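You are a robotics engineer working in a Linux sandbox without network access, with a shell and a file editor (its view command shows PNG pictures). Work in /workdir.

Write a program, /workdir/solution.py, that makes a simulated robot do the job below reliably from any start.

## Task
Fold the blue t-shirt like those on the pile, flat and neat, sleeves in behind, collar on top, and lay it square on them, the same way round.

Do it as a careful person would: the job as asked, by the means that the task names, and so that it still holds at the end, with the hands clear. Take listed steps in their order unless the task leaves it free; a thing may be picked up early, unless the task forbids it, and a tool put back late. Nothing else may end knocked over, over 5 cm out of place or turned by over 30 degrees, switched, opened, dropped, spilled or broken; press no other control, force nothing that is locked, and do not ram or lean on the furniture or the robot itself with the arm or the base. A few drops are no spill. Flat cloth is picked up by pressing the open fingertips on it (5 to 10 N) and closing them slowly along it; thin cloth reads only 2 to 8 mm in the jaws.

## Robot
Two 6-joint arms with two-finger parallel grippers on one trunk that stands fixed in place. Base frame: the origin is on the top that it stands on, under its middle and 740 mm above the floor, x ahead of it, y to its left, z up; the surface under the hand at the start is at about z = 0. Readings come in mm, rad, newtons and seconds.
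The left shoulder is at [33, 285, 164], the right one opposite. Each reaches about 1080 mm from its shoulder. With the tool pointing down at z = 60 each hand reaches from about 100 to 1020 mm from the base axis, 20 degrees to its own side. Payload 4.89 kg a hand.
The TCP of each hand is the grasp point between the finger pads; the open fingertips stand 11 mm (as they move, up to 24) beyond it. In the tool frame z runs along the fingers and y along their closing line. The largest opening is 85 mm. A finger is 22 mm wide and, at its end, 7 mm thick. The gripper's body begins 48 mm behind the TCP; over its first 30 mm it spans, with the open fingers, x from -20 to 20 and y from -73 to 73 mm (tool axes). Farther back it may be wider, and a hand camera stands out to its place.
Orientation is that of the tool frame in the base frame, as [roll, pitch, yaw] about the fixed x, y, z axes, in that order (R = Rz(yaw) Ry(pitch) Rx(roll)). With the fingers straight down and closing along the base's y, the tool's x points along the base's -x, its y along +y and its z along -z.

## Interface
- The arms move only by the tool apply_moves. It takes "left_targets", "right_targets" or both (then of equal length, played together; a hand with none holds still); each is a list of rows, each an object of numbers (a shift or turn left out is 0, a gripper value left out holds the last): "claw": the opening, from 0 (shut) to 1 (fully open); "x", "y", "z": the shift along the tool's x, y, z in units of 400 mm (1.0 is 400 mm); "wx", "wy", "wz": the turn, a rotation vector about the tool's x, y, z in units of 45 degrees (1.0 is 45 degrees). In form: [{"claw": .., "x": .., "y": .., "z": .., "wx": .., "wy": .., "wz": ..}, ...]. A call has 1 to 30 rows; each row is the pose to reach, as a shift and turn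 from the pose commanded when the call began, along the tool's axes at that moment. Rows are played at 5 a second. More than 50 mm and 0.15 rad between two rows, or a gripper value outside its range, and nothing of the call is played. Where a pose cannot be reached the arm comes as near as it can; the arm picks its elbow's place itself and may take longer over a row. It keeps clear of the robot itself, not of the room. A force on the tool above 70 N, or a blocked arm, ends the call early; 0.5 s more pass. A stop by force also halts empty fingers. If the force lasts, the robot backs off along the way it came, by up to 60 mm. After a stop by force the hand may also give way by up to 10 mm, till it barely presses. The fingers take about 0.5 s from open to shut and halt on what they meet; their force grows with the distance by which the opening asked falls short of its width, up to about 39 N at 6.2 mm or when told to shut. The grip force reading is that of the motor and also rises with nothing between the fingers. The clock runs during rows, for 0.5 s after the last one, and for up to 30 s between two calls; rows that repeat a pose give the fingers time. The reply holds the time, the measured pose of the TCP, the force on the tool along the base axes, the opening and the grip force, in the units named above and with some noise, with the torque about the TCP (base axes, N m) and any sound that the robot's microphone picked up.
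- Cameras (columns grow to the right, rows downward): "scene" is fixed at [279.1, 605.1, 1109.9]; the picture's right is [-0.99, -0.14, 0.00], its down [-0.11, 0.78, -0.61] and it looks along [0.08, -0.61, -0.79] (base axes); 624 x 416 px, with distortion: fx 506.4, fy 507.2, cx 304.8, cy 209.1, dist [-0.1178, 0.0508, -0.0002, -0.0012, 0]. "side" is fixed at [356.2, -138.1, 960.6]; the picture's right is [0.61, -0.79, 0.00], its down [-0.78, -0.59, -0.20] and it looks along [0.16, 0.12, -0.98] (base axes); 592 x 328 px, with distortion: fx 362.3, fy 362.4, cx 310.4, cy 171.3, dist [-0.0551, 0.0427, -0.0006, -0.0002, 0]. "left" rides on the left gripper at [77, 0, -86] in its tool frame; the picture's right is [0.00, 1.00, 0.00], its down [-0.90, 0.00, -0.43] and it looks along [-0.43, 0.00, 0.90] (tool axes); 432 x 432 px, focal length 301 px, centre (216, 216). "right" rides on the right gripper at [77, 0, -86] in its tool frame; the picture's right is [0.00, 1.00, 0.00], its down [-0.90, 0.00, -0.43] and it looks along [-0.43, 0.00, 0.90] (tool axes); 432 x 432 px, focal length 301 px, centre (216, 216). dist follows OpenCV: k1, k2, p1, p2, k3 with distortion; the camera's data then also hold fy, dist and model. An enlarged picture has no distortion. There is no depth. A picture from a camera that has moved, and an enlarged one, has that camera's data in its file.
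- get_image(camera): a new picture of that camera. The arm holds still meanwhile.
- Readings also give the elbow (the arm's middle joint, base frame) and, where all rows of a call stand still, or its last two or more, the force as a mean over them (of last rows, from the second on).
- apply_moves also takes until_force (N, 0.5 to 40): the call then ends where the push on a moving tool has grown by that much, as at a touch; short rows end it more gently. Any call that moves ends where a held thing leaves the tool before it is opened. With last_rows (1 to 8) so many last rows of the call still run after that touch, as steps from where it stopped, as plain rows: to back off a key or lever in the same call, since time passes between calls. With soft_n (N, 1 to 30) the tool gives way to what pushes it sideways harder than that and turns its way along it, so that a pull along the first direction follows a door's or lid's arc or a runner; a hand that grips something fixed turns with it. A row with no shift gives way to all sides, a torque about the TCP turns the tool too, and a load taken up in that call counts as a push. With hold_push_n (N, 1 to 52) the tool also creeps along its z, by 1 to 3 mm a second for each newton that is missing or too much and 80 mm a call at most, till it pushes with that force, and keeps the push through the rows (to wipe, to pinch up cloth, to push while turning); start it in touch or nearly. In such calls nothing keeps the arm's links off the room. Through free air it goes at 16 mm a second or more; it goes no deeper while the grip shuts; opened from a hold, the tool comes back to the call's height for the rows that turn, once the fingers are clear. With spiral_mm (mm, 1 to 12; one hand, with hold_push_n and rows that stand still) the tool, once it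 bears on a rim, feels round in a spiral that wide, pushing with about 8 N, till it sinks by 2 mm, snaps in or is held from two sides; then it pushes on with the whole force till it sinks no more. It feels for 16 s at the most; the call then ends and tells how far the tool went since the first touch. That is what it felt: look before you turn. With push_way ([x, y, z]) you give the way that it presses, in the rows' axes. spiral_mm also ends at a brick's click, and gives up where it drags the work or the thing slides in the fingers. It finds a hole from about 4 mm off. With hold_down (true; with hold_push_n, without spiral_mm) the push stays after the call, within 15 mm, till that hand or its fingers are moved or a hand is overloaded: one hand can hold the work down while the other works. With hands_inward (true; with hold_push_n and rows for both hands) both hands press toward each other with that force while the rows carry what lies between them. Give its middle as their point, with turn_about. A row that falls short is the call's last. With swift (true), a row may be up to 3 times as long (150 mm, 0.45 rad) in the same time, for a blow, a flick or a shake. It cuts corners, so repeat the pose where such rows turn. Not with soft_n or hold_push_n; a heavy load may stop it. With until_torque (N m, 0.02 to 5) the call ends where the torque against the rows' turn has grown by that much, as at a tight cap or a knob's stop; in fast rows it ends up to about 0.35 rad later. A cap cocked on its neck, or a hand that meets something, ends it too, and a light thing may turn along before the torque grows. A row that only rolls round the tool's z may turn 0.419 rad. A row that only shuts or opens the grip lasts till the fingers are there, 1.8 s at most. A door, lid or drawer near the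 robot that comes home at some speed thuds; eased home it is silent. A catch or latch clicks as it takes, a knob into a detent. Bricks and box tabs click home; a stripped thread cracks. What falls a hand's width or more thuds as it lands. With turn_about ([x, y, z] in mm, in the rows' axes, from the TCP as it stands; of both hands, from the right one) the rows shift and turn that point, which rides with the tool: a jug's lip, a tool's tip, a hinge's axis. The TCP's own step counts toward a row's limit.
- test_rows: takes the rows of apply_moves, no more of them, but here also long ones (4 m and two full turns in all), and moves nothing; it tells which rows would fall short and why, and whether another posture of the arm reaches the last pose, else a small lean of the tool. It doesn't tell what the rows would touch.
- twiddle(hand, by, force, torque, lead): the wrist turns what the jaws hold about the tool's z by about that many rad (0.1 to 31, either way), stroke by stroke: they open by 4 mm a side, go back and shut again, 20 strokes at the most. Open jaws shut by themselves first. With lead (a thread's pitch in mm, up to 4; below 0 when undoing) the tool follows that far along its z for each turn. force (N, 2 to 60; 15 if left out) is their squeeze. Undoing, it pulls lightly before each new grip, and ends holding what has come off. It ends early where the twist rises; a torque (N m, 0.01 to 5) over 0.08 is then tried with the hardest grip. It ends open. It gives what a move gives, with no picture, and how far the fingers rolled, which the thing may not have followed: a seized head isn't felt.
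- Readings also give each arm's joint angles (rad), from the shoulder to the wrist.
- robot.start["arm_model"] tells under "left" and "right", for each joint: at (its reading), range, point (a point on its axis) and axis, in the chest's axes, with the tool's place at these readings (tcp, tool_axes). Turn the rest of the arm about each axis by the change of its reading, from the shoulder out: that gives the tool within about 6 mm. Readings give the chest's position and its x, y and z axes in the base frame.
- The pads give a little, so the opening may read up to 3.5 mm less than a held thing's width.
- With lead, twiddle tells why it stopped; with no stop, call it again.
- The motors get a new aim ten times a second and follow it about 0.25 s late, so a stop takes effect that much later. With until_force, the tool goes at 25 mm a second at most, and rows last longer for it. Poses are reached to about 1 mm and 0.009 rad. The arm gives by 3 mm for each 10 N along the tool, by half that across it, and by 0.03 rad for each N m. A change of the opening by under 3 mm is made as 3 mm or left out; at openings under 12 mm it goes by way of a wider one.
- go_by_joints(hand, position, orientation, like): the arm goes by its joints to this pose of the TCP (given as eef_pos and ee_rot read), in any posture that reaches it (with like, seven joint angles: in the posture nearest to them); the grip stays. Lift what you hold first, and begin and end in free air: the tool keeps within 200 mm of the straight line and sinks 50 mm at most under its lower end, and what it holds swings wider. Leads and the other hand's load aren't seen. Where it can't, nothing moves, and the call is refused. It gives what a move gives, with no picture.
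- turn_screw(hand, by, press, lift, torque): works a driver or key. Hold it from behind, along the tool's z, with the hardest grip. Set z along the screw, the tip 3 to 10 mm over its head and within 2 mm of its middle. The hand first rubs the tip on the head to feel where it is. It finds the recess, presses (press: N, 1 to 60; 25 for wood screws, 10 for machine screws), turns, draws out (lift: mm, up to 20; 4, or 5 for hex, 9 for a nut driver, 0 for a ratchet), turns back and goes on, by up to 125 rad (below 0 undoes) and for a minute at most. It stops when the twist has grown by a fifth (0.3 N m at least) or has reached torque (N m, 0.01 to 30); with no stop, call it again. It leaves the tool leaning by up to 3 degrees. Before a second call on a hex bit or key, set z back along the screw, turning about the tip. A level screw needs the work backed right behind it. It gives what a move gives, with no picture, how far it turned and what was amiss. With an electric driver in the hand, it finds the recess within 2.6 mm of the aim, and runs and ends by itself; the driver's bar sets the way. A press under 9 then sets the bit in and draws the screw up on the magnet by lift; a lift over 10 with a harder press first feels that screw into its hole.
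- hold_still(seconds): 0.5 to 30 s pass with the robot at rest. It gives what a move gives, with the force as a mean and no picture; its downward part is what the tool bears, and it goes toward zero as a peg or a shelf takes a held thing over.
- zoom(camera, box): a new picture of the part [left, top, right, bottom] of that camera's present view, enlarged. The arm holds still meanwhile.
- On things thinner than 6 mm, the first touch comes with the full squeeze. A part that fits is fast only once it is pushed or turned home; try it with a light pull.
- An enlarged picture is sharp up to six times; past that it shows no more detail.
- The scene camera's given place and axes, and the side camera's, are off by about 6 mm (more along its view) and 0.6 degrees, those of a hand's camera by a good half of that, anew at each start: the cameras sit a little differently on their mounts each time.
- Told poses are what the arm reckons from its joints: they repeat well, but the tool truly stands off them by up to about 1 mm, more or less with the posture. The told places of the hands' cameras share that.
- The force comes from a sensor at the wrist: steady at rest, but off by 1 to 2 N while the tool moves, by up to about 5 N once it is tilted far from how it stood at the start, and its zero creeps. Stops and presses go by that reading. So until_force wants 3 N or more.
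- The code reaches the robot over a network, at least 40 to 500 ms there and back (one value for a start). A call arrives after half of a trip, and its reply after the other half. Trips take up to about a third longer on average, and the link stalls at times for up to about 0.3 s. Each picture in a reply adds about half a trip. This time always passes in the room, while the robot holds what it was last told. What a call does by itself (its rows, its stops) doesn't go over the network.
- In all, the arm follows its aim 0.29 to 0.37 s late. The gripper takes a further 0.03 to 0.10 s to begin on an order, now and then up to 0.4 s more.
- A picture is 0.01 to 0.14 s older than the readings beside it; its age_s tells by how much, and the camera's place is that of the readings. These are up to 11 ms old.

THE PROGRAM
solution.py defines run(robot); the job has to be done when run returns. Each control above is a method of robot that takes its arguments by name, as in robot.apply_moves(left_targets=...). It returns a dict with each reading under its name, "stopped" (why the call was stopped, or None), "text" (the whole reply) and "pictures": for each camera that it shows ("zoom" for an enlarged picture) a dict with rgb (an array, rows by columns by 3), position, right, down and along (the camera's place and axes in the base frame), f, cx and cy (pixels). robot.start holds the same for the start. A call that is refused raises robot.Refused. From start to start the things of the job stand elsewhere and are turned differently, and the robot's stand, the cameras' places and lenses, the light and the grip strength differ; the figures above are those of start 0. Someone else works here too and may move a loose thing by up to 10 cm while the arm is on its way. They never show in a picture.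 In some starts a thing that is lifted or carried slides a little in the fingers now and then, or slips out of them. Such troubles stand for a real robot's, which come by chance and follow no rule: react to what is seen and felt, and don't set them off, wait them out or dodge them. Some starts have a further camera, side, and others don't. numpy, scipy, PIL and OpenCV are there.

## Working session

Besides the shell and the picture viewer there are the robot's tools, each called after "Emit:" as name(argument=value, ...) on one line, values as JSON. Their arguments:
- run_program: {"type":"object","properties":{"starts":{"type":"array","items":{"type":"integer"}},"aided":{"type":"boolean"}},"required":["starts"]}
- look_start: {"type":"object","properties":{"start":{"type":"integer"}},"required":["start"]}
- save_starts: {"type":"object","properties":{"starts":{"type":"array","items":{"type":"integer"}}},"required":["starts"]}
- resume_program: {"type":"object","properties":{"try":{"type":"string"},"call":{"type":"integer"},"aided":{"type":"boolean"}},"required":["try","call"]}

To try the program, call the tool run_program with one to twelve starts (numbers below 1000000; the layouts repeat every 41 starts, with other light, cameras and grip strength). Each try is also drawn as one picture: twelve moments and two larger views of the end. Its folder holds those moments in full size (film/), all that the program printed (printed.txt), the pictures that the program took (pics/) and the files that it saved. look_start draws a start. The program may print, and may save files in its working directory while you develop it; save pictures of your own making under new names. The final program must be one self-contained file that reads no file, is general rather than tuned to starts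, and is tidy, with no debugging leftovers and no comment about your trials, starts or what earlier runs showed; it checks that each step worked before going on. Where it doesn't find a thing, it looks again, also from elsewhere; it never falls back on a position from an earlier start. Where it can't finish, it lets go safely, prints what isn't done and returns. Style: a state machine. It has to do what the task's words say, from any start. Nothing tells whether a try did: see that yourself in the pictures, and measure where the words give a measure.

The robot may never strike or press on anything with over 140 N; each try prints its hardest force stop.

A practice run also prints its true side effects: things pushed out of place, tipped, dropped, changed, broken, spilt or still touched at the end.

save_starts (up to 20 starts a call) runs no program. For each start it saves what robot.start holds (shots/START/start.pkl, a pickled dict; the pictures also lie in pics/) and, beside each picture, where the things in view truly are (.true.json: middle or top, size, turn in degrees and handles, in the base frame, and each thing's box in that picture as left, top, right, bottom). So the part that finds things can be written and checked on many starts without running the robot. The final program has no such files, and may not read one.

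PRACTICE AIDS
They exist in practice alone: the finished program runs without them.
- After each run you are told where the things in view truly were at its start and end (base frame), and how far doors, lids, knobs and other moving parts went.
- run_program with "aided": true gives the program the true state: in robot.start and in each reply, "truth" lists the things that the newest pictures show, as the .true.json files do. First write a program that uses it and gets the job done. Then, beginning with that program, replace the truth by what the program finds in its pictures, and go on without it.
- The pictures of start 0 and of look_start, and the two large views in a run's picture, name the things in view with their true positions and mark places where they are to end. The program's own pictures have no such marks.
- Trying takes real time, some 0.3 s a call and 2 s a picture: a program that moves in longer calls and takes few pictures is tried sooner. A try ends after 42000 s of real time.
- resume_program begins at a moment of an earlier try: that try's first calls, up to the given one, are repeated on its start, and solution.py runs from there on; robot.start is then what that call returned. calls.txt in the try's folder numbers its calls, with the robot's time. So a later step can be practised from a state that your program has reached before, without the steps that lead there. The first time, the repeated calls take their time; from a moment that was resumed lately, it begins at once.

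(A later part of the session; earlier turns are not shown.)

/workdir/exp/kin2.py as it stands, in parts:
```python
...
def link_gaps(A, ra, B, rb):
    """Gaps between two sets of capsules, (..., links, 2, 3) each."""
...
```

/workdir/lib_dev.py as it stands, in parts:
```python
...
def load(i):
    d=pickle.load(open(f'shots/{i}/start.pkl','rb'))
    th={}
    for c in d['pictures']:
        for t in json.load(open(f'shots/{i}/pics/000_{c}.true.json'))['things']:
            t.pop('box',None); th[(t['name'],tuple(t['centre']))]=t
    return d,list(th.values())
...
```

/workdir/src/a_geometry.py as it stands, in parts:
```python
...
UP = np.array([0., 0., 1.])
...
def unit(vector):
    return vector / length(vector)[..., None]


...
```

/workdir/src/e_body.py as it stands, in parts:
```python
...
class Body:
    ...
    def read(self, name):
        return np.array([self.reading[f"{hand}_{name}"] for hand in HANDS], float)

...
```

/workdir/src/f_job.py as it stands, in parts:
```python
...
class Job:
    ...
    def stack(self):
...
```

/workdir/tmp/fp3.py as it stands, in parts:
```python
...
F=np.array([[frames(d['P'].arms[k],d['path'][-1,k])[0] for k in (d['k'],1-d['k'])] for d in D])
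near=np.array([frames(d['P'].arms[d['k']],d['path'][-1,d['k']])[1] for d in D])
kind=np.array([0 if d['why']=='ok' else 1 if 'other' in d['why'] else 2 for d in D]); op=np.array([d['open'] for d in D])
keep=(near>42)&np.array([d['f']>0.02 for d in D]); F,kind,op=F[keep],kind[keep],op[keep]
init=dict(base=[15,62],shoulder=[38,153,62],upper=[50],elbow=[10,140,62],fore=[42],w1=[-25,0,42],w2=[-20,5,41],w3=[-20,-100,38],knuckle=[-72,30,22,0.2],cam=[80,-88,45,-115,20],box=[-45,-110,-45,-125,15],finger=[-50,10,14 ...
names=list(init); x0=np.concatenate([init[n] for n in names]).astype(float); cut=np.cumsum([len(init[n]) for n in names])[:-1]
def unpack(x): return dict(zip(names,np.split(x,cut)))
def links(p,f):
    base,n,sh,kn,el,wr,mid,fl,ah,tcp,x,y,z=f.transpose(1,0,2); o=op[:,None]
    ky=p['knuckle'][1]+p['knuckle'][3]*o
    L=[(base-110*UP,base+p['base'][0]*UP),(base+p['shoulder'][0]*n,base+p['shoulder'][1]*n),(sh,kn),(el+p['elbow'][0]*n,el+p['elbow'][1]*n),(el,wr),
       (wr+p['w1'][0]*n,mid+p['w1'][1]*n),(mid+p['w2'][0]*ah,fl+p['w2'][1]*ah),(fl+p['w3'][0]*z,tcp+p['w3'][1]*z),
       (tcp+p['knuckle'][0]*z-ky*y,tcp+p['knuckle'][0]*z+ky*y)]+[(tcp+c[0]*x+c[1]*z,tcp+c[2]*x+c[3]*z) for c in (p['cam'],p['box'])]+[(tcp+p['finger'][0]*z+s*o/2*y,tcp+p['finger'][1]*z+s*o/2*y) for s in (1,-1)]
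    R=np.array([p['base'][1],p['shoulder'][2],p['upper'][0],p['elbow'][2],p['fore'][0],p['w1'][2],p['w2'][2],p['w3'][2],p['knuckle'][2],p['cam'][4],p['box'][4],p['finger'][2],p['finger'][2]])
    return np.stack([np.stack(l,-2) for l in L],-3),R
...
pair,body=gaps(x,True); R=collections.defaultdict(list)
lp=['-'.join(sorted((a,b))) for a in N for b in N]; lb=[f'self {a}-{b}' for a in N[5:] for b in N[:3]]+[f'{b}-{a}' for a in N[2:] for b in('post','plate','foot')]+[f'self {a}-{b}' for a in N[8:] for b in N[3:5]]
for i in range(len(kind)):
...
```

View /workdir/runs/019_start0/film.png

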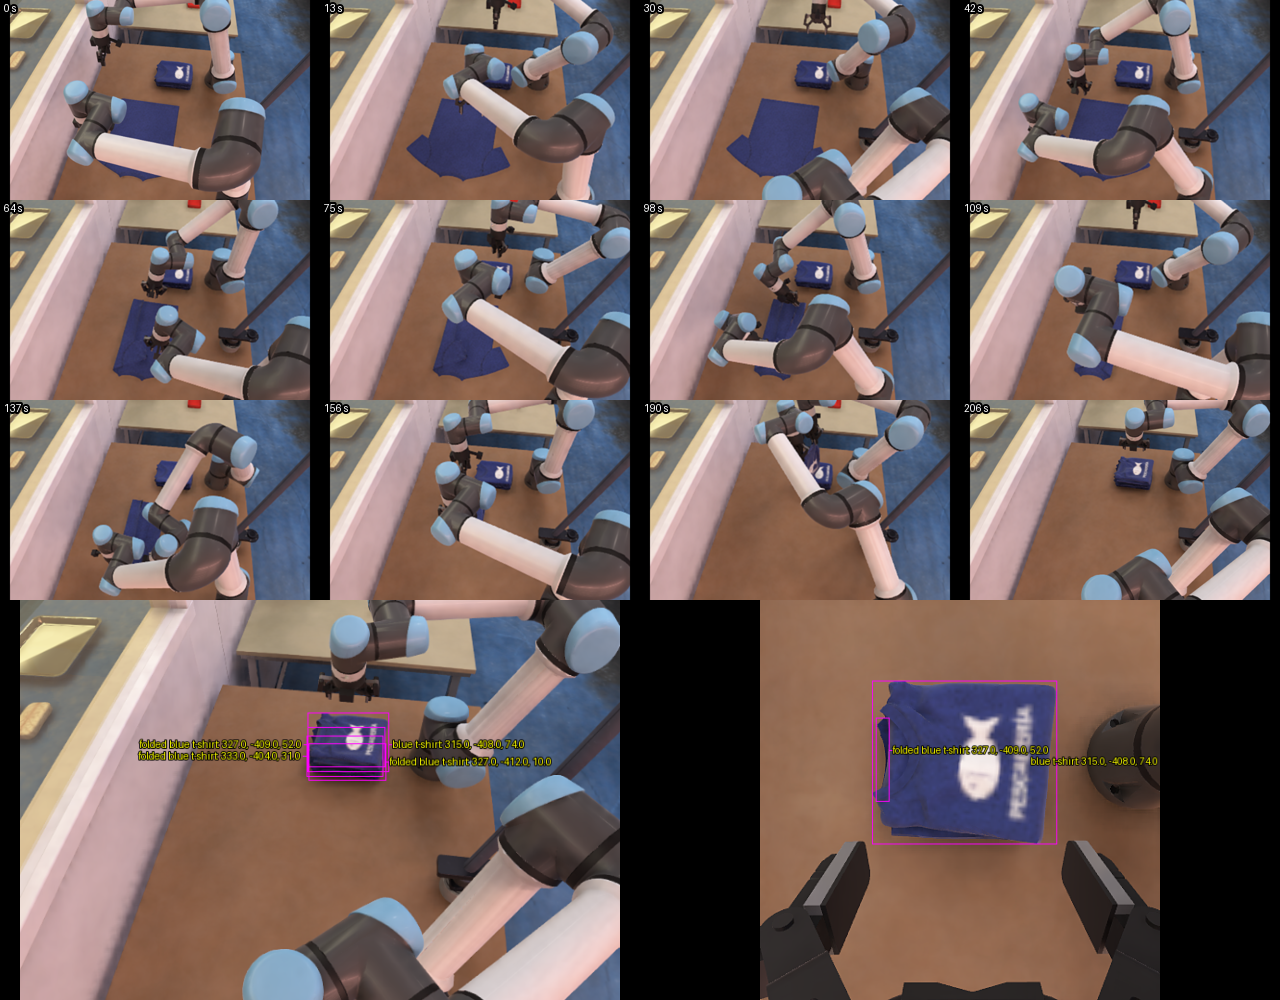

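```bash
cd /workdir && cut -c1-260 runs/019_start0/printed.txt | head -150; python3 - <<'E'
import pickle
d=pickle.load(open('shots/0/start.pkl','rb'))
for h in ('left','right'):
    for k,v in d['arm_model'][h].items(): print(h,k,v)
print([k for k in d])
E
```

```text
VARIANT {'release': 1}
== survey
  [1] t=2.6 w=2 n=8  L[400 250 420  25   0  90] R[ 400 -250  420   25    0   90] err [-0.   0.1 -0.2][-0.5  0.2 -0.3] open [85. 85.] Fz [-2.   0.3]
  [2] look left w=3
  [3] look right w=3
  [4] look scene w=4
  [5] look side w=5
   pile o [ -15. -406.] h 0.0 {1: (95, 95), -1: (95, 95), 0: (226, 226)} box [ 324. -406.] 0.0 226x190 top 60.0
   shirt o [ 444. -208.] h 90.0 {}
== calibrate
  [6] t=7.2 w=8 n=6  L[463  76 346  25   0  90] R[ 330 -480  331    0    0   90] err [-0.6  0.  -1.4][0.4 0.  1.1] open [85. 85.] Fz [-2.3 -0.2]
  [7] look left w=9
  [8] t=12.5 w=13 n=20  L[389  18 198  26   0   0] R[ 330 -480  330    0    0   90] err [0.4 0.1 0.9][-0.1  0.   0. ] open [85. 85.] Fz [-0.5  0. ]
  [9] look left w=14
  [10] t=18.7 w=18 n=24  L[331 480 328   0   0  90] R[466 -43 346  25   0  90] err [ 0.5  0.1 -1.6][ 0.2 -0.3 -1.8] open [85. 85.] Fz [-0.2  0.6]
  [11] look right w=19
  [12] t=24.0 w=23 n=20  L[330 480 330   0   0  90] R[ 391 -101  199   25    0    0] err [ 0.2 -0.4 -0.2][ 0.1 -0.2  1. ] open [85. 85.] Fz [ 0.2 -0.1]
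  [13] look right w=24
   mounts {'left': [-1.0, -0.2, -4.88, 0.04, -0.33, 0.02], 'right': [-4.75, 3.71, 0.24, 0.37, 0.19, 0.37]}
== measure_pile
  [14] t=27.5 w=26 n=10  L[330 481 330   0   0  90] R[ 434 -472  267   26    0    0] err [ 0.2  0.9 -0.4][-0.2 -0.2 -0.8] open [85. 85.] Fz [-0.2 -0.5]
  [15] look right w=27
  [16] t=30.1 w=28 n=6  L[330 480 331   0   0  90] R[ 324 -472  267   25    0    0] err [0.2 0.1 0.5][ 0.   0.5 -0.2] open [85. 85.] Fz [0.1 0.2]
  [17] look right w=30
   pile o [ -14.2 -396.2] h -1.5 {1: (72, 95), -1: (83, 95), 0: (225, 224)} box [ 324.  -406.8] -0.8 227x183 top 53.5
      TRUTH {'corners': [[703, 128, 3], [199, 149, 3], [270, -200, 2], [603, -214, 2]], 'top_z': 8, 'neck': [455, 227, 2]}
      TRUTH [324.0, -409.0, 52.0] -92.0
      TRUTH [330.0, -404.0, 31.0] -90.0
      TRUTH [324.0, -412.0, 10.0] -93.0
== inspect
  [18] t=36.5 w=35 n=24  L[523  17 385  25   0  90] R[ 330 -480  330    0    0   90] err [ 0.1 -0.8 -3. ][-0.2 -0.4  0.3] open [85. 85.] Fz [-0.8 -0.9]
  [19] look left w=35
   shirt o [ 436.3 -208.4] h 87.4 {}
   misfit [-2.2 -1.8 -0.2  1.4  2. ]
      TRUTH {'corners': [[703, 128, 3], [199, 149, 3], [270, -200, 2], [603, -214, 2]], 'top_z': 8, 'neck': [455, 227, 2]}
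== fold_side
   plan cost 0 margin 18 senses [1 1]
  [20] t=41.1 w=39 n=14  L[692 107  72   0   0  -3] R[ 588 -193   71    0    0   -2] err [-0.2  1.   0.5][-1.7  0.4 -1. ] open [34.3 34.3] Fz [0. 0.]
  [21] look left w=40
  [22] look right w=40
   close-up 1718 [-0.9 -0.1  0.1  0.5  1.5]
  [23] t=43.4 w=47 n=3  L[693 106   7   0   0  -3] R[ 591 -194    7    0    0   -3] err [ 0.9 -0.1  0.4][ 0.4 -0.3  0.4] open [34.3 34.3] Fz [0.2 0.4]
  [24] t=45.0 w=68 n=3 P L[693 106   1   0   0  -3] R[ 591 -194    2    0    0   -3] err [ 0.   0.1 -5.6][ 0.6  0.1 -5.3] open [34.6 34.3] Fz [5.3 4.5]
  [25] t=52.1 w=272 n=7 P L[679 107   2   0   0  -2] R[ 578 -192    3    0    0   -3] err [ 0.7  0.4 -0.3][ 0.9  0.6 -0.4] open [3.8 4.9] Fz [8.8 6.9]
  [26] t=53.4 w=313 n=2  L[664 107  35   0  -4  -2] R[ 568 -193   11    0   -5   -3] err [-1.1 -0.3 -4. ][-1.6 -0.1 -3.8] open [3.8 4.9] Fz [-0.4 -0.3]
  [27] t=56.7 w=408 n=12  L[436 119  49   0 -34  -3] R[ 495 -189   24    0  -33   -3] err [ 0.1  1.1 -0.1][ 0.2 -0.2  0.2] open [3.8 4.5] Fz [1.6 0.7]
  [28] t=58.1 w=451 n=2  L[426 119  14   0 -38  -2] R[ 491 -189   12    0  -38   -3] err [-0.1  0.2  0.3][-0.1  0.3 -0.4] open [3.8 4.5] Fz [2.2 0.8]
  [29] t=60.6 w=504 n=7  L[416 119  14   0  -8  -3] R[ 481 -188   12    0   -8   -3] err [ 0.2 -0.3  0.1][ 0.3  0.1 -0. ] open [32.5 32.9] Fz [0.4 0. ]
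  [30] t=62.5 w=538 n=5  L[355 122  14   0  -8  -2] R[ 421 -186   12    0   -8   -3] err [-0.4  0.6 -0.1][-0.1 -0.2 -0.1] open [32.5 32.9] Fz [0.2 0.4]
  [31] t=63.9 w=542 n=2  L[356 122  84   0  -8  -2] R[ 420 -186   82    0   -8   -3] err [0.5 0.2 0.2][-0.4 -0.4 -0.2] open [32.5 32.9] Fz [0.3 0. ]
== inspect
  [32] t=69.6 w=547 n=24  L[446 -65 387  26   0   0] R[ 332 -481  329    0    0   90] err [-0.3 -2.8 -0.8][ 1.5 -1.4 -0.9] open [85. 85.] Fz [-0.3 -0.5]
  [33] look left w=548
   shirt o [ 440.9 -209.8] h 87.0 {-1: (93, 90)}
   misfit [-4.2 -3.2 -0.6  1.6  2.3]
      TRUTH {'corners': [[550, 212, 8], [204, 149, 2], [275, -201, 2], [533, -213, 2]], 'top_z': 20, 'neck': [460, 224, 2]}
== fold_side
   plan cost 0 margin 33 senses [1 1]
  [34] t=75.5 w=552 n=20  L[332  32 259  13   0  89] R[ 311 -330  260    0    0  134] err [ 0.6  0.1 -0.9][ 0.3  0.4 -0.2] open [33.9 33.6] Fz [-0.5  0.1]
  [35] t=80.4 w=556 n=20  L[217 128  70   1   0 177] R[ 290 -179   72    0    0  177] err [ 0.2 -0.2 -1.1][0.6 1.  0.5] open [33.9 33.6] Fz [0.2 0.6]
  [36] look left w=557
  [37] look right w=558
   close-up 2128 [-3.3 -0.9 -0.2  0.8  3.9]
  [38] t=82.7 w=565 n=3  L[217 128   7   0   0 177] R[ 289 -180    7    0    0  177] err [ 0.3 -0.1  0.3][ 0.  -0.2 -0. ] open [33.9 33.6] Fz [0.6 0.7]
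  [39] t=84.2 w=590 n=3 P L[217 128   2   0   0 177] R[ 289 -180    2    0    0  177] err [ 0.1  0.  -5.1][ 0.1 -0.1 -4.6] open [33.9 33.6] Fz [3.5 1.6]
  [40] t=91.3 w=785 n=7 P L[232 128   3   0   0 177] R[ 304 -181    2    0    0  177] err [-0.4  0.1 -0.3][-0.2  0.1 -0.9] open [2.8 4.5] Fz [2.5 3.7]
  [41] t=92.7 w=823 n=2  L[243 128  39   0  -4 177] R[ 310 -181   14    0   -5  177] err [-0.3  0.9 -0.7][ 0.5  0.4 -1.2] open [2.8 4.5] Fz [-0.7  0. ]
  [42] t=96.2 w=915 n=12  L[474 114  53   0 -33 177] R[ 384 -185   23    0  -33  177] err [ 0.4 -1.1 -1.8][-0.4 -0.2 -0.1] open [2.8 3.8] Fz [-2.   0.5]
  [43] t=97.5 w=951 n=2  L[482 114  21   0 -38 177] R[ 388 -185   12    0  -38  177] err [-0.4 -0.2  0.6][-0.2 -0.1 -0. ] open [2.8 3.8] Fz [-2.1  1.1]
  [44] t=100.5 w=1004 n=7  L[493 114  20   0  -8 177] R[ 399 -185   13    0   -8  177] err [0.1 0.4 0.3][0.4 0.3 0.4] open [34.6 34.6] Fz [-0.3 -0.1]
  [45] t=102.4 w=1035 n=5  L[553 111  20   0  -8 177] R[ 458 -189   12    0   -8  177] err [-0.1 -0.2 -0.1][-0.6 -0.5 -0.3] open [34.6 34.6] Fz [-0.4  0. ]
  [46] t=103.7 w=1056 n=2  L[553 110  90   0  -8 177] R[ 459 -189   82    0   -8  177] err [-0.4 -0.6 -0.2][ 0.1 -0.4 -0. ] open [34.6 34.6] Fz [-0.8 -0.1]
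== inspect
  [47] t=109.5 w=1060 n=24  L[ 452   96  388   26    0 -180] R[ 330 -479  331    0    0   90] err [-0.4  0.4  0.5][0.  1.3 0.7] open [85. 85.] Fz [-0.4  0.2]
  [48] look left w=1061
   shirt o [ 440.6 -211.7] h 87.9 {1: (97, 88), -1: (97, 91)}
   misfit [-6.6 -4.2 -0.6  1.7  2.4]
      TRUTH {'corners': [[545, 212, 7], [372, 223, 5], [346, -206, 2], [537, -211, 2]], 'top_z': 23, 'neck': [455, 223, 2]}
== fold_across
   plan cost 111 margin 8 senses [-1  1]
  [49] t=115.8 w=1067 n=20  L[478 133 302  16   0  90] R[ 348 -249  283   -5    0   90] err [ 0.2  0.6 -0.5][-0.6 -0.2 -0.2] open [34.3 33.6] Fz [-0.2  0.4]
  [50] t=120.7 w=1070 n=20  L[504 169 197   6   0   0] R[366 -19 198 -10   0  90] err [-0.1  0.2 -0.1][-0.5  0.5  0.4] open [34.3 33.6] Fz [0.1 0.2]
  [51] t=125.6 w=1074 n=20  L[530 206  72  -4   0 -90] R[385 212  73 -15   0  90] err [0.2 0.7 0.3][0.8 1.  1.1] open [34.3 33.6] Fz [0.4 0.2]
  [52] look left w=1075
  [53] look right w=1076
   close-up 2113 [-23.2  -1.6  -0.5   0.9   7.5]
  [54] t=128.2 w=1089 n=4  L[530 205   7  -3   0 -91] R[384 210   8 -16   0  91] err [ 0.3 -0.8  0.3][-0.3 -0.4  0.9] open [34.3 33.6] Fz [0.9 1.7]
  [55] t=129.7 w=1126 n=3 P L[530 204   4  -3   0 -91] R[385 210   6 -16   0  91] err [ 0.3 -0.1 -3.1][ 0.5 -0.5 -1.1] open [34.3 33.6] Fz [3.9 4.9]
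  [56] t=136.8 w=1329 n=7 P L[530 191   4  -3   0 -92] R[386 197   7 -16   0  91] err [ 0.3  0.8 -0.8][ 1.3  1.7 -0.7] open [4.5 4.5] Fz [8.9 7. ]
  [57] t=138.6 w=1380 n=4  L[528 180  41  -3  -2 -91] R[384 184  40  -8 -13  90] err [-0.8 -0.3 -3.6][-0.  -1.8 -4.6] open [3.5 2.1] Fz [-0.6 -0.3]
  [58] t=143.1 w=1508 n=18  L[ 513 -192   62    0   34  -93] R[ 369 -187   65   -2  -33   88] err [-1.1  0.4 -1.2][-0.5  0.5  2.7] open [3.5 2.1] Fz [0. 0.]
  [59] t=144.4 w=1550 n=2  L[ 514 -201   23    3   36  -93] R[ 369 -195   22   -3  -35   87] err [-0.5 -0.4  0.5][0.2 0.2 0.3] open [3.5 2.1] Fz [-0.1  1.2]
  [60] t=147.4 w=1635 n=7  L[ 514 -210   22    1    7  -93] R[ 369 -205   23   -4   -8   88] err [-0.1  0.6  0.2][0.2 0.5 0.5] open [32.5 34.6] Fz [ 0.4 -0.1]
  [61] t=149.4 w=1685 n=5  L[ 512 -271   22    0    8  -92] R[ 365 -266   21   -3   -8   87] err [ 0.5 -0.4 -0.1][-0.4 -0.4 -0.7] open [32.5 34.6] Fz [-0.4  0.1]
  [62] t=150.7 w=1695 n=2  L[ 511 -270   92    0    8  -92] R[ 366 -266   93   -2   -8   88] err [-0.3  0.4 -0.7][ 0.2 -0.2  0.5] open [32.5 34.6] Fz [ 0.5 -0.1]
== inspect
  [63] t=156.1 w=1699 n=22  L[423 105 261   0   4  -1] R[ 437 -194  230   11   -4   89] err [ 2.1 -0.2  1.1][ 0.1  0.2 -0.5] open [84.7 85. ] Fz [-0.3 -0.3]
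  [64] t=161.4 w=1703 n=22  L[330 480 330   0   0  90] R[ 508 -123  247   26    0   90] err [0.2 0.2 0.3][ 0.3 -0.3 -0.4] open [84.7 85. ] Fz [0. 0.]
  [65] look right w=1703
   shirt o [460.8 216.7] h -93.0 {1: (85, 99), -1: (113, 91), 0: (227, 227)} box [ 443.2 -122.4] -90.6 225x191 top 0.0
   misfit [-6.6 -2.6  0.   1.8  2.9]
      TRUTH {'corners': [[540, -17, 7], [351, -11, 18], [346, -201, 2], [525, -220, 9]], 'top_z': 32, 'neck': [438, -221, 7]}
== stack
  [66] t=164.9 w=1706 n=8  L[330 480 330   0   0  90] R[ 391 -406  268   25    0   90] err [ 0.5  0.2 -0.1][ 0.7 -0.2  0.8] open [84.7 85. ] Fz [-0.1  0. ]
  [67] look right w=1707
   plan cost 19 margin 9 senses [ 1 -1]
  [68] t=171.8 w=1713 n=22  L[425 138 261   0   7   0] R[ 377 -304  228   13   -7   90] err [-0.3 -0.6  1.2][ 0.1 -0.2 -0.2] open [45.8 45.8] Fz [ 0.  -0.3]
  [69] t=177.2 w=1717 n=22  L[ 520 -204   65   -1   14  -90] R[ 364 -202   64    0  -14   90] err [-0.3 -0.  -0. ][ 0.2  0.2 -0.1] open [45.8 45.8] Fz [0.2 0.2]
  [70] look left w=1718
  [71] look right w=1719
   close-up 2429 [-7.5  0.8  2.7  3.7 16. ]
  [72] t=179.5 w=1734 n=3  L[ 521 -205    9    0    6  -91] R[ 364 -203    9   -1   -7   89] err [ 0.3 -0.2  1.1][-0.4  0.   0.2] open [45.8 45.8] Fz [0.7 0.4]
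  [73] t=181.0 w=1783 n=3 P L[ 521 -204    3    0    6  -91] R[ 364 -203    3   -1   -7   89] err [ 0.   0.7 -6.1][ 0.2  0.1 -5.6] open [45.8 46.5] Fz [3.2 3.5]
  [74] t=183.7 w=1895 n=9 P L[ 521 -185    7    0   14  -91] R[ 365 -183    8   -1  -13   89] err [-0.1 -1.1 -0.9][0.7 0.1 0.2] open [7.7 6.3] Fz [6.8 7.1]
  [75] t=185.2 w=1959 n=2  L[ 521 -175   74    0   14  -91] R[ 363 -174   75    0  -14   89] err [-0.   1.5 -2.9][-0.8  0.6 -2.2] open [7.3 5.9] Fz [-0.8 -0.6]
  [76] t=190.0 w=2117 n=18  L[ 380 -269  260   -1   15  -21] R[ 324 -416  259    0  -16  159] err [-0.1 -0.3 -0.2][ 0.6 -0.4 -0.8] open [6.6 4.9] Fz [-0.7 -0.7]
  [77] t=194.5 w=2257 n=18  L[ 367 -330  101    0    3    0] R[ 365 -487  101    0   -3  180] err [ 0.4  0.1 -0.5][-0.2 -0.3 -0. ] open [6.6 4.5] Fz [0.3 0.4]
  [78] t=195.9 w=2299 n=2  L[ 382 -331   72   -1    0   -1] R[ 382 -488   71    0    0  179] err [-1.2 -0.4  4. ][-0.1 -0.7  3.5] open [6.6 4.5] Fz [ 7.7 10.7]
  [79] t=198.0 w=2364 n=5  L[ 414 -331   63    0    0    0] R[ 413 -488   62    0    0  179] err [ 1.  -0.6  0.9][ 0.7 -0.6  0.1] open [61.2 61.9] Fz [ 7.7 10.7]
  [80] t=199.3 w=2389 n=2  L[ 414 -329   82    0    0   -1] R[ 412 -487   84    0    0  180] err [-0.2  1.3 -4.7][-0.9  0.9 -3.2] open [60.5 60.5] Fz [ 0.2 -0.2]
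  [81] t=200.7 w=2394 n=2  L[ 413 -330  158    0    0    0] R[ 413 -487  157    0    0  180] err [-0.3  0.1  0.8][-0.1 -0.1 -0.1] open [60.5 60.5] Fz [-0.2  0. ]
   pile o [ -14.  -398.8] h -1.3 {1: (71, 94), -1: (85, 96), 0: (224, 224)} box [ 323.9 -408.3] -0.4 228x183 top 53.5
== verify
  [82] t=205.9 w=2398 n=20  L[331 479 331   0   0  90] R[ 325 -338  287   25    0  180] err [ 1.4 -0.8  0.5][ 0.7 -0.  -0.3] open [85. 85.] Fz [0.3 0.1]
  [83] look right w=2399
      TRUTH {'corners': [[414, -316, 63], [226, -305, 73], [211, -494, 82], [400, -506, 64]], 'top_z': 95, 'neck': [418, -417, 64]}
      TRUTH [327.0, -409.0, 52.0] -91.0
      TRUTH [333.0, -404.0, 31.0] -90.0
      TRUTH [327.0, -412.0, 10.0] -93.0
The shirt lies folded on the pile.
left at [0.20019, 0.20996, 0.0, 1.57464, 1.78495, 1.57272, 0.19914]
left range [[-2.96706, 2.96706], [-1.65806, 1.95477], [0.0, 0.0], [0.03491, 2.86234], [-1.15192, 4.76475], [-2.96706, 2.96706], [-3.05433, 3.05433]]
left point [[60.0, 420.0, 0.0], [32.6, 284.8, 0.0], [32.6, 284.8, 0.0], [145.4, 395.5, 415.7], [520.8, 319.4, 332.5], [495.6, 194.9, 332.5], [593.7, 175.2, 232.6]]
left axis [[0.0, 0.0, -1.0], [0.1989, 0.98, 0.0], [0.0, 0.0, 0.0], [0.1989, 0.98, 0.0], [-0.1989, -0.98, 0.0], [0.98, -0.1989, 0.0005], [-0.0009, -0.0018, 1.0]]
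left slides [False, False, False, False, False, False, False]
left tcp [593.8, 175.4, 90.6]
left tool_axes [[-1.0, 0.001, -0.0009], [0.001, 1.0, 0.0018], [0.0009, 0.0018, -1.0]]
right at [0.05079, 0.28449, 0.0, 1.43309, 1.7181, 1.57062, 0.05131]
right range [[-2.96706, 2.96706], [-1.65806, 1.95477], [0.0, 0.0], [0.03491, 2.86234], [-1.15192, 4.76475], [-2.96706, 2.96706], [-3.05433, 3.05433]]
right point [[60.0, -420.0, 0.0], [53.0, -282.2, 0.0], [53.0, -282.2, 0.0], [178.8, -407.0, 407.9], [566.1, -387.3, 350.6], [559.6, -260.4, 350.6], [659.6, -255.3, 250.6]]
right axis [[0.0, 0.0, 1.0], [-0.0507, 0.9987, 0.0], [0.0, 0.0, 0.0], [-0.0507, 0.9987, 0.0], [0.0507, -0.9987, 0.0], [-0.9987, -0.0507, -0.0005], [0.0005, 0.0001, -1.0]]
right slides [False, False, False, False, False, False, False]
right tcp [659.6, -255.3, 108.6]
right tool_axes [[-1.0, 0.0006, -0.0005], [0.0006, 1.0, 0.0001], [0.0005, 0.0001, -1.0]]
['stopped', 'text', 't', 'left_eef_pos', 'left_ee_rot', 'left_ft_force', 'left_ft_torque', 'left_opening', 'left_grip_force', 'left_joint angles', 'left_elbow', 'right_eef_pos', 'right_ee_rot', 'right_ft_force', 'right_ft_torque', 'right_opening', 'right_grip_force', 'right_joint angles', 'right_elbow', 'chest position', 'chest axes', 'pictures', 'arm_model']
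```

```bash
cd /workdir && cat > tmp/fp4.py <<'E'
exec(open('tmp/fp3.py').read())
DD=[d for d,k in zip(D,keep) if k]
p=unpack(x); A,R=links(p,F[:,0])
print()
for i in range(len(kind)):
    if kind[i]==2 and body[i].min()>18:
        o=np.argsort(body[i])[:3]
        allself=link_gaps(A[i:i+1],R,A[i:i+1],R)[0].reshape(len(R),len(R))
        print(DD[i]['k'],DD[i]['path'][-1,DD[i]['k']].round(),[(lb[j],int(body[i][j])) for j in o],'knee',F[i,0,3].round(),'pair',int(pair[i].min()),lp[pair[i].argmin()], 'near',int(near[keep][i]))
E
python3 tmp/fp4.py 2>&1 | cut -c1-250
```

```text
base [25.5 74. ]
shoulder [ 38.3 144.8  87.2]
upper [49.8]
elbow [ 10.  157.9  71.4]
fore [66.4]
w1 [ -1.  -34.2  65.6]
w2 [-28.1   3.5  37.8]
w3 [ -31.7 -191.4   39.4]
knuckle [-63.2  60.    5.    0.2]
cam [  82.4 -102.3   41.8 -116.6   13.5]
box [ -53.1 -123.2  -54.4 -123.9    4.5]
finger [-46.6  19.    8.9   0.3]
post [   9.5   80.  -197.8   16.1]
plate [-70.   38.5  84.8  29.6]
foot [45.]
(np.int64(0), 'base-cam') 1 [-1. -1. -1. -1. -1.]
(np.int64(0), 'box-cam') 3 [-7. -6. -4. -2. -2.]
(np.int64(0), 'cam-f1') 1 [-13. -13. -13. -13. -13.]
(np.int64(0), 'cam-knuckle') 2 [-12. -11.  -7.  -3.  -2.]
(np.int64(0), 'cam-w3') 2 [-29. -26. -18.  -9.  -7.]
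(np.int64(0), 'f1-f2') 2 [-1. -1. -0. -0. -0.]
(np.int64(0), 'f1-knuckle') 3 [-13. -12.  -8.  -2.  -1.]
(np.int64(0), 'f2-knuckle') 1 [-1. -1. -1. -1. -1.]
(np.int64(0), 'knuckle-knuckle') 3 [-8. -8. -7. -2. -1.]
(np.int64(0), 'knuckle-w3') 5 [-15. -15.  -9.  -4.  -3.]
(np.int64(0), 'post-cam') 1 [-1. -1. -1. -1. -1.]
(np.int64(0), 'post-elbow') 2 [-9. -8. -5. -2. -1.]
(np.int64(0), 'post-fore') 1 [-6. -6. -6. -6. -6.]
(np.int64(0), 'self cam-fore') 2 [-12. -11.  -8.  -5.  -5.]
(np.int64(0), 'self cam-shoulder') 1 [-5. -5. -5. -5. -5.]
(np.int64(0), 'w1-w2') 1 [-3. -3. -3. -3. -3.]
(np.int64(0), 'w1-w3') 1 [-1. -1. -1. -1. -1.]
(np.int64(0), 'w2-w3') 1 [-0. -0. -0. -0. -0.]
(np.int64(1), 'base-knuckle') 3 [-1. -1.  0.  5.  6.]
(np.int64(1), 'box-box') 5 [-3. -2. -1.  1.  1.]
(np.int64(1), 'box-cam') 7 [-8. -7. -1.  1.  2.]
(np.int64(1), 'box-fore') 3 [-8. -8. -6.  3.  5.]
(np.int64(1), 'box-knuckle') 4 [-3. -2.  1.  4.  5.]
(np.int64(1), 'box-w1') 1 [-8. -8. -8. -8. -8.]
(np.int64(1), 'box-w2') 18 [-5. -3.  2.  9.  9.]
(np.int64(1), 'box-w3') 61 [-17.  -9.  -1.   7.  15.]
(np.int64(1), 'cam-f1') 4 [-16. -13.  -6.   6.  10.]
(np.int64(1), 'cam-f2') 1 [-3. -3. -3. -3. -3.]
(np.int64(1), 'cam-fore') 7 [-1. -0.  5.  9. 10.]
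(np.int64(1), 'cam-knuckle') 8 [-15. -12.  -4.   3.   3.]
(np.int64(1), 'cam-shoulder') 9 [-6. -4.  9. 23. 24.]
(np.int64(1), 'cam-upper') 2 [13. 13. 16. 19. 19.]
(np.int64(1), 'cam-w1') 2 [3. 3. 5. 6. 6.]
(np.int64(1), 'cam-w2') 3 [1. 2. 6. 7. 7.]
(np.int64(1), 'cam-w3') 20 [-11.  -3.   2.   8.  12.]
(np.int64(1), 'elbow-elbow') 20 [-11.  -6.   0.   9.  17.]
(np.int64(1), 'elbow-knuckle') 2 [ 8.  8. 10. 11. 12.]
(np.int64(1), 'elbow-w2') 1 [-5. -5. -5. -5. -5.]
(np.int64(1), 'elbow-w3') 8 [-8. -5. 10. 22. 24.]
(np.int64(1), 'f1-knuckle') 2 [-12. -11.  -6.  -0.   1.]
(np.int64(1), 'f1-shoulder') 1 [4. 4. 4. 4. 4.]
(np.int64(1), 'f2-shoulder') 2 [-7. -6. -5. -4. -4.]
(np.int64(1), 'fore-w1') 2 [-7. -6. -6. -5. -5.]
(np.int64(1), 'fore-w2') 100 [-5. -2.  2.  5. 17.]
(np.int64(1), 'fore-w3') 59 [-25.  -6.   2.   6.   8.]
(np.int64(1), 'knuckle-shoulder') 7 [-4. -3. -1. 10. 14.]
(np.int64(1), 'knuckle-w1') 3 [-3. -1.  9. 12. 13.]
(np.int64(1), 'knuckle-w3') 5 [-7. -7.  4.  7.  8.]
(np.int64(1), 'shoulder-w2') 1 [15. 15. 15. 15. 15.]
(np.int64(1), 'upper-w2') 2 [ 1.  3.  9. 16. 17.]
(np.int64(1), 'upper-w3') 9 [-7. -6. -1.  1.  3.]
(np.int64(1), 'w1-w2') 7 [-3. -2.  1.  3.  3.]
(np.int64(1), 'w1-w3') 13 [-4. -3. -1.  3.  7.]
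(np.int64(1), 'w2-w2') 151 [-2.  0.  2.  4.  5.]
(np.int64(1), 'w2-w3') 369 [-4.  0.  2.  5.  9.]
(np.int64(1), 'w3-w3') 95 [-3. -1.  2.  5.  9.]
(np.int64(2), 'plate-f1') 5 [-9. -9.  1.  5.  6.]
(np.int64(2), 'post-box') 1 [11. 11. 11. 11. 11.]
(np.int64(2), 'post-cam') 9 [1. 2. 5. 6. 8.]
(np.int64(2), 'post-elbow') 20 [-20. -18. -14.   6.  86.]
(np.int64(2), 'post-f1') 3 [5. 5. 6. 7. 7.]
(np.int64(2), 'post-f2') 2 [ 9.  9. 10. 10. 10.]
(np.int64(2), 'post-fore') 3 [-22. -22. -18. -16. -16.]
(np.int64(2), 'post-knuckle') 5 [-0.  0.  4.  8. 10.]
(np.int64(2), 'post-w2') 23 [-5. -2.  2.  4.  6.]
(np.int64(2), 'post-w3') 7 [0. 0. 2. 5. 6.]
(np.int64(2), 'self cam-shoulder') 65 [-9. -3.  1.  4.  7.]
(np.int64(2), 'self f1-shoulder') 27 [-11.  -8.   0.   5.   7.]
(np.int64(2), 'self knuckle-shoulder') 48 [-7. -2.  0.  8. 14.]
(np.int64(2), 'self w1-base') 3 [1. 1. 3. 4. 4.]

0 [  34. -312.   76.  -25.  -14.  -70.] [('post-elbow', 86), ('post-w2', 101), ('post-w1', 115)] knee [ -6. 167. 526.] pair 7 base-knuckle near 425
```

View /workdir/runs/019_start7/film.png

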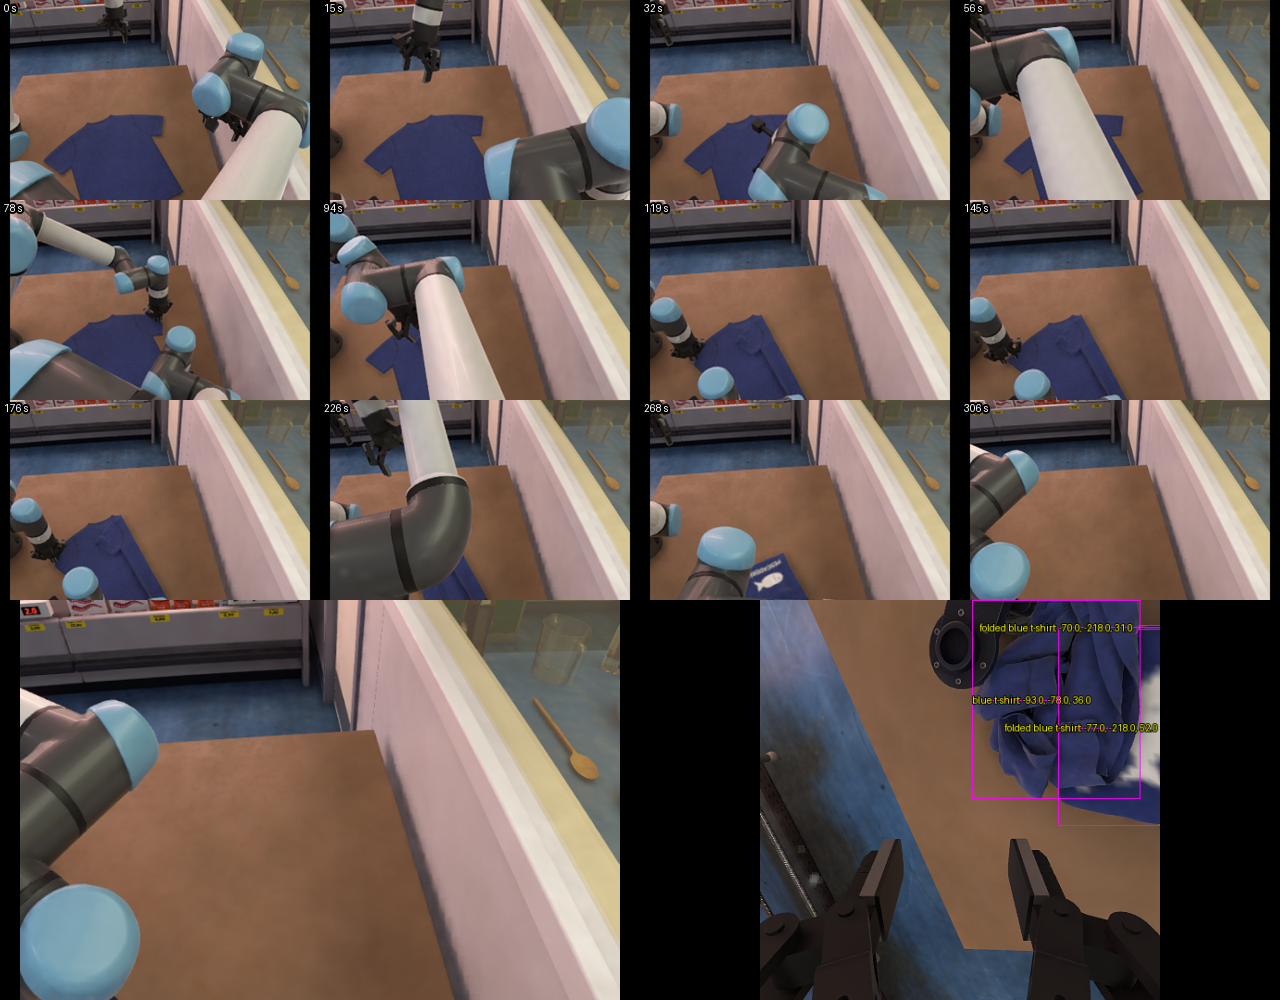

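```bash
cd /workdir && cat > tmp/fp5.py <<'E'
import sys; sys.argv.append('x')
src=open('tmp/fp3.py').read()
exec(src[:src.index('init=dict')])
pickle.dump((F,kind,op),open('tmp/probeF.pkl','wb'))
E
python3 tmp/fp5.py; cat > tmp/fp6.py <<'E'
import sys,pickle,collections
exec(open('src/a_geometry.py').read())
F,kind,op=pickle.load(open('tmp/probeF.pkl','rb'))
np.set_printoptions(precision=1,suppress=True,linewidth=200)
init=dict(w3=[-20,-100,38],knuckle=[-72,30,22,0.2],cam=[80,-88,45,-115,20],box=[-45,-110,-45,-125,15],finger=[-50,10,10],post=[0,-200,22],plate=[-70,50,75,30],foot=[45],m=[25,25,25,25,25,25,0,25],mself=[25],mpost=[0,0])
names=list(init); x0=np.concatenate([init[n] for n in names]).astype(float); cut=np.cumsum([len(init[n]) for n in names])[:-1]
def unpack(x): return dict(zip(names,np.split(x,cut)))
N="base shoulder upper elbow fore w1 w2 w2b w3 knuckle cam box f1 f2".split()
def links(p,f):
    base,n,sh,kn,el,wr,mid,fl,ah,tcp,x,y,z=f.transpose(1,0,2); o=op[:,None]
    ky=p['knuckle'][1]+p['knuckle'][3]*o
    L=[(base-100*UP,base+20*UP),(base+38*n,base+158*n),(sh,sh+400*unit(kn-sh)),(el+20*n,el+140*n),(el+10*unit(wr-el),el+390*unit(wr-el)),
       (wr-20*n,wr+120*n),(mid-20*ah,fl),(fl-20*z,fl+60*z),(fl+(80+p['w3'][0])*z,tcp+p['w3'][1]*z),
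       (tcp+p['knuckle'][0]*z-ky*y,tcp+p['knuckle'][0]*z+ky*y)]+[(tcp+c[0]*x+c[1]*z,tcp+c[2]*x+c[3]*z) for c in (p['cam'],p['box'])]+[(tcp+p['finger'][0]*z+s*o/2*y,tcp+p['finger'][1]*z+s*o/2*y) for s in (1,-1)]
    R=np.array([60,60,50,55,38,40,40,40,p['w3'][2],p['knuckle'][2],p['cam'][4],p['box'][4],p['finger'][2],p['finger'][2]])
    return np.stack([np.stack(l,-2) for l in L],-3),R
def gaps(x,full=False):
    p=unpack(x); A,R=links(p,F[:,0]); B,_=links(p,F[:,1]); m=np.append(p['m'][:6],[p['m'][6]]*8)
    M=np.maximum(m[:,None],m[None]); M[:6,:6]=p['m'][7]
    post=np.array([[[p['post'][0],0,80],[p['post'][1],0,900]],[[p['plate'][0],0,p['plate'][2]],[p['plate'][1],0,p['plate'][2]]],[[0,0,0],[0,0,20.]]]); pr=np.array([p['post'][2],p['plate'][3],p['foot'][0]])
    pair=link_gaps(A,R,B,R)-M.ravel(); body=np.concatenate([link_gaps(A[:,5:],R[5:],A[:,:3],R[:3])-p['mself'][0],link_gaps(A[:,2:],R[2:]+np.repeat(p['mpost'],[4,8]),post,pr),link_gaps(A[:,9:],R[9:],A[:,3:5],R[3:5])],-1)
    return (pair,body) if full else (pair.min(-1),body.min(-1))
def res(x):
    pair,body=gaps(x); g=np.where(kind==1,pair,body)-3; o=np.where(kind==1,body,pair)
    r=np.where(kind==0,np.minimum(np.minimum(pair,body),0),np.where(g>0,2*g,g))
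    return np.concatenate([r,np.where(kind>0,np.minimum(o,0),0),(x-x0)*0.15])
x=least_squares(res,x0,loss='soft_l1',f_scale=5,max_nfev=25).x
for k,v in unpack(x).items(): print(k,v)
pair,body=gaps(x,True); R=collections.defaultdict(list)
lp=['-'.join(sorted((a,b))) for a in N for b in N]; lb=[f'self {a}-{b}' for a in N[5:] for b in N[:3]]+[f'{b}-{a}' for a in N[2:] for b in('post','plate','foot')]+[f'self {a}-{b}' for a in N[9:] for b in N[3:5]]
for i in range(len(kind)):
    g,l=(pair[i],lp) if kind[i]==1 else (body[i],lb) if kind[i]==2 else (np.append(pair[i],body[i]),lp+lb)
    if kind[i] or g.min()<0: R[int(kind[i]),l[g.argmin()]].append(g.min())
for k in sorted(R): print(k,len(R[k]),np.percentile(R[k],[0,50,100]).round(),end=' | ')
E
python3 tmp/fp6.py
```

```text
w3 [ -20.  -102.6   -7.2]
knuckle [-62.   66.4  -1.    0.4]
cam [  78.5 -101.8   41.7 -121.4   16.1]
box [ -43.4  -64.4  -59.2 -111.6    1.2]
finger [-18.6  16.8   8.3]
post [  -3.4 -210.    30.6]
plate [-70.   59.   68.4  22.2]
foot [45.]
m [15.5 21.7 24.5 28.6 29.4  6.3 -0.7 33.6]
mself [25.6]
mpost [ 2.5 -1.9]
(0, 'base-cam') 1 [-1. -1. -1.] | (0, 'box-cam') 4 [-3. -2. -2.] | (0, 'cam-f1') 1 [-15. -15. -15.] | (0, 'cam-knuckle') 1 [-9. -9. -9.] | (0, 'cam-w2b') 2 [-40. -28. -16.] | (0, 'f1-knuckle') 1 [-1. -1. -1.] | (0, 'knuckle-upper') 1 [-0. -0. -0.] | (0, 'knuckle-w2b') 9 [-21.  -5.  -0.] | (0, 'plate-f1') 1 [-2. -2. -2.] | (0, 'post-cam') 1 [-5. -5. -5.] | (0, 'post-w2b') 1 [-4. -4. -4.] | (0, 'self cam-shoulder') 1 [-5. -5. -5.] | (0, 'upper-w2') 1 [-1. -1. -1.] | (0, 'w1-w1') 3 [-24. -18.  -1.] | (0, 'w2-w2b') 1 [-3. -3. -3.] | (1, 'base-cam') 1 [5. 5. 5.] | (1, 'base-knuckle') 3 [-6. -2.  5.] | (1, 'box-box') 8 [-2.  1.  5.] | (1, 'box-cam') 10 [-13.  -9.   8.] | (1, 'box-fore') 3 [-1.  2.  7.]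 | (1, 'box-w1') 3 [0. 5. 8.] | (1, 'box-w2') 7 [-3.  7. 12.] | (1, 'box-w2b') 63 [-18.  -1.  14.] | (1, 'cam-f1') 1 [-8. -8. -8.] | (1, 'cam-fore') 8 [-2.  4.  8.] | (1, 'cam-knuckle') 6 [-12.  -1.   4.] | (1, 'cam-shoulder') 2 [-1.  1.  3.] | (1, 'cam-upper') 8 [-12.   6.  12.] | (1, 'cam-w2') 1 [6. 6. 6.] | (1, 'cam-w2b') 25 [-15.   2.  11.] | (1, 'elbow-elbow') 19 [-1. 26. 50.] | (1, 'elbow-knuckle') 2 [2. 4. 5.] | (1, 'elbow-w2b') 7 [-19.   2.  22.] | (1, 'f1-shoulder') 1 [9. 9. 9.] | (1, 'f2-shoulder') 2 [-9. -8. -7.] | (1, 'fore-w2') 47 [-5.  1.  5.] | (1, 'fore-w2b') 76 [-21.   2.   8.] | (1, 'knuckle-shoulder') 6 [-9.  1. 28.] | (1, 'knuckle-upper') 2 [ 3.  6. 10.] | (1, 'knuckle-w1') 1 [5. 5. 5.] | (1, 'knuckle-w2') 1 [8. 8. 8.] | (1, 'knuckle-w2b') 5 [-7.  1. 11.] | (1, 'shoulder-w1') 1 [5. 5. 5.] | (1, 'upper-w2') 4 [-25. -20.  -9.] | (1, 'upper-w2b') 12 [-23. -21.  16.] | (1, 'w1-w1') 58 [-17.  -2.   6.] | (1, 'w1-w2b') 32 [-1.  2.  6.] | (1, 'w2-w2b') 480 [-4.  1. 16.] | (1, 'w2b-w2b') 112 [-3.  2. 13.] | (2, 'plate-f1') 3 [-5.  3.  4.] | (2, 'post-box') 2 [2. 4. 6.] | (2, 'post-cam') 9 [-2.  3.  5.] | (2, 'post-elbow') 17 [-10.  -4.  19.] | (2, 'post-f1') 3 [2. 3. 3.] | (2, 'post-f2') 2 [5. 5. 6.] | (2, 'post-fore') 2 [1. 3. 5.] | (2, 'post-knuckle') 6 [-10.  -2.  10.] | (2, 'post-w1') 1 [-0. -0. -0.] | (2, 'post-w2') 24 [ -8.   0. 103.] | (2, 'post-w2b') 7 [-4.  2.  8.] | (2, 'self box-shoulder') 1 [4. 4. 4.] | (2, 'self cam-shoulder') 66 [-17.   1.   8.] | (2, 'self f1-shoulder') 28 [-8.  0.  9.] | (2, 'self f1-upper') 1 [-2. -2. -2.] | (2, 'self knuckle-shoulder') 49 [-16.   2.  10.] | 
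```

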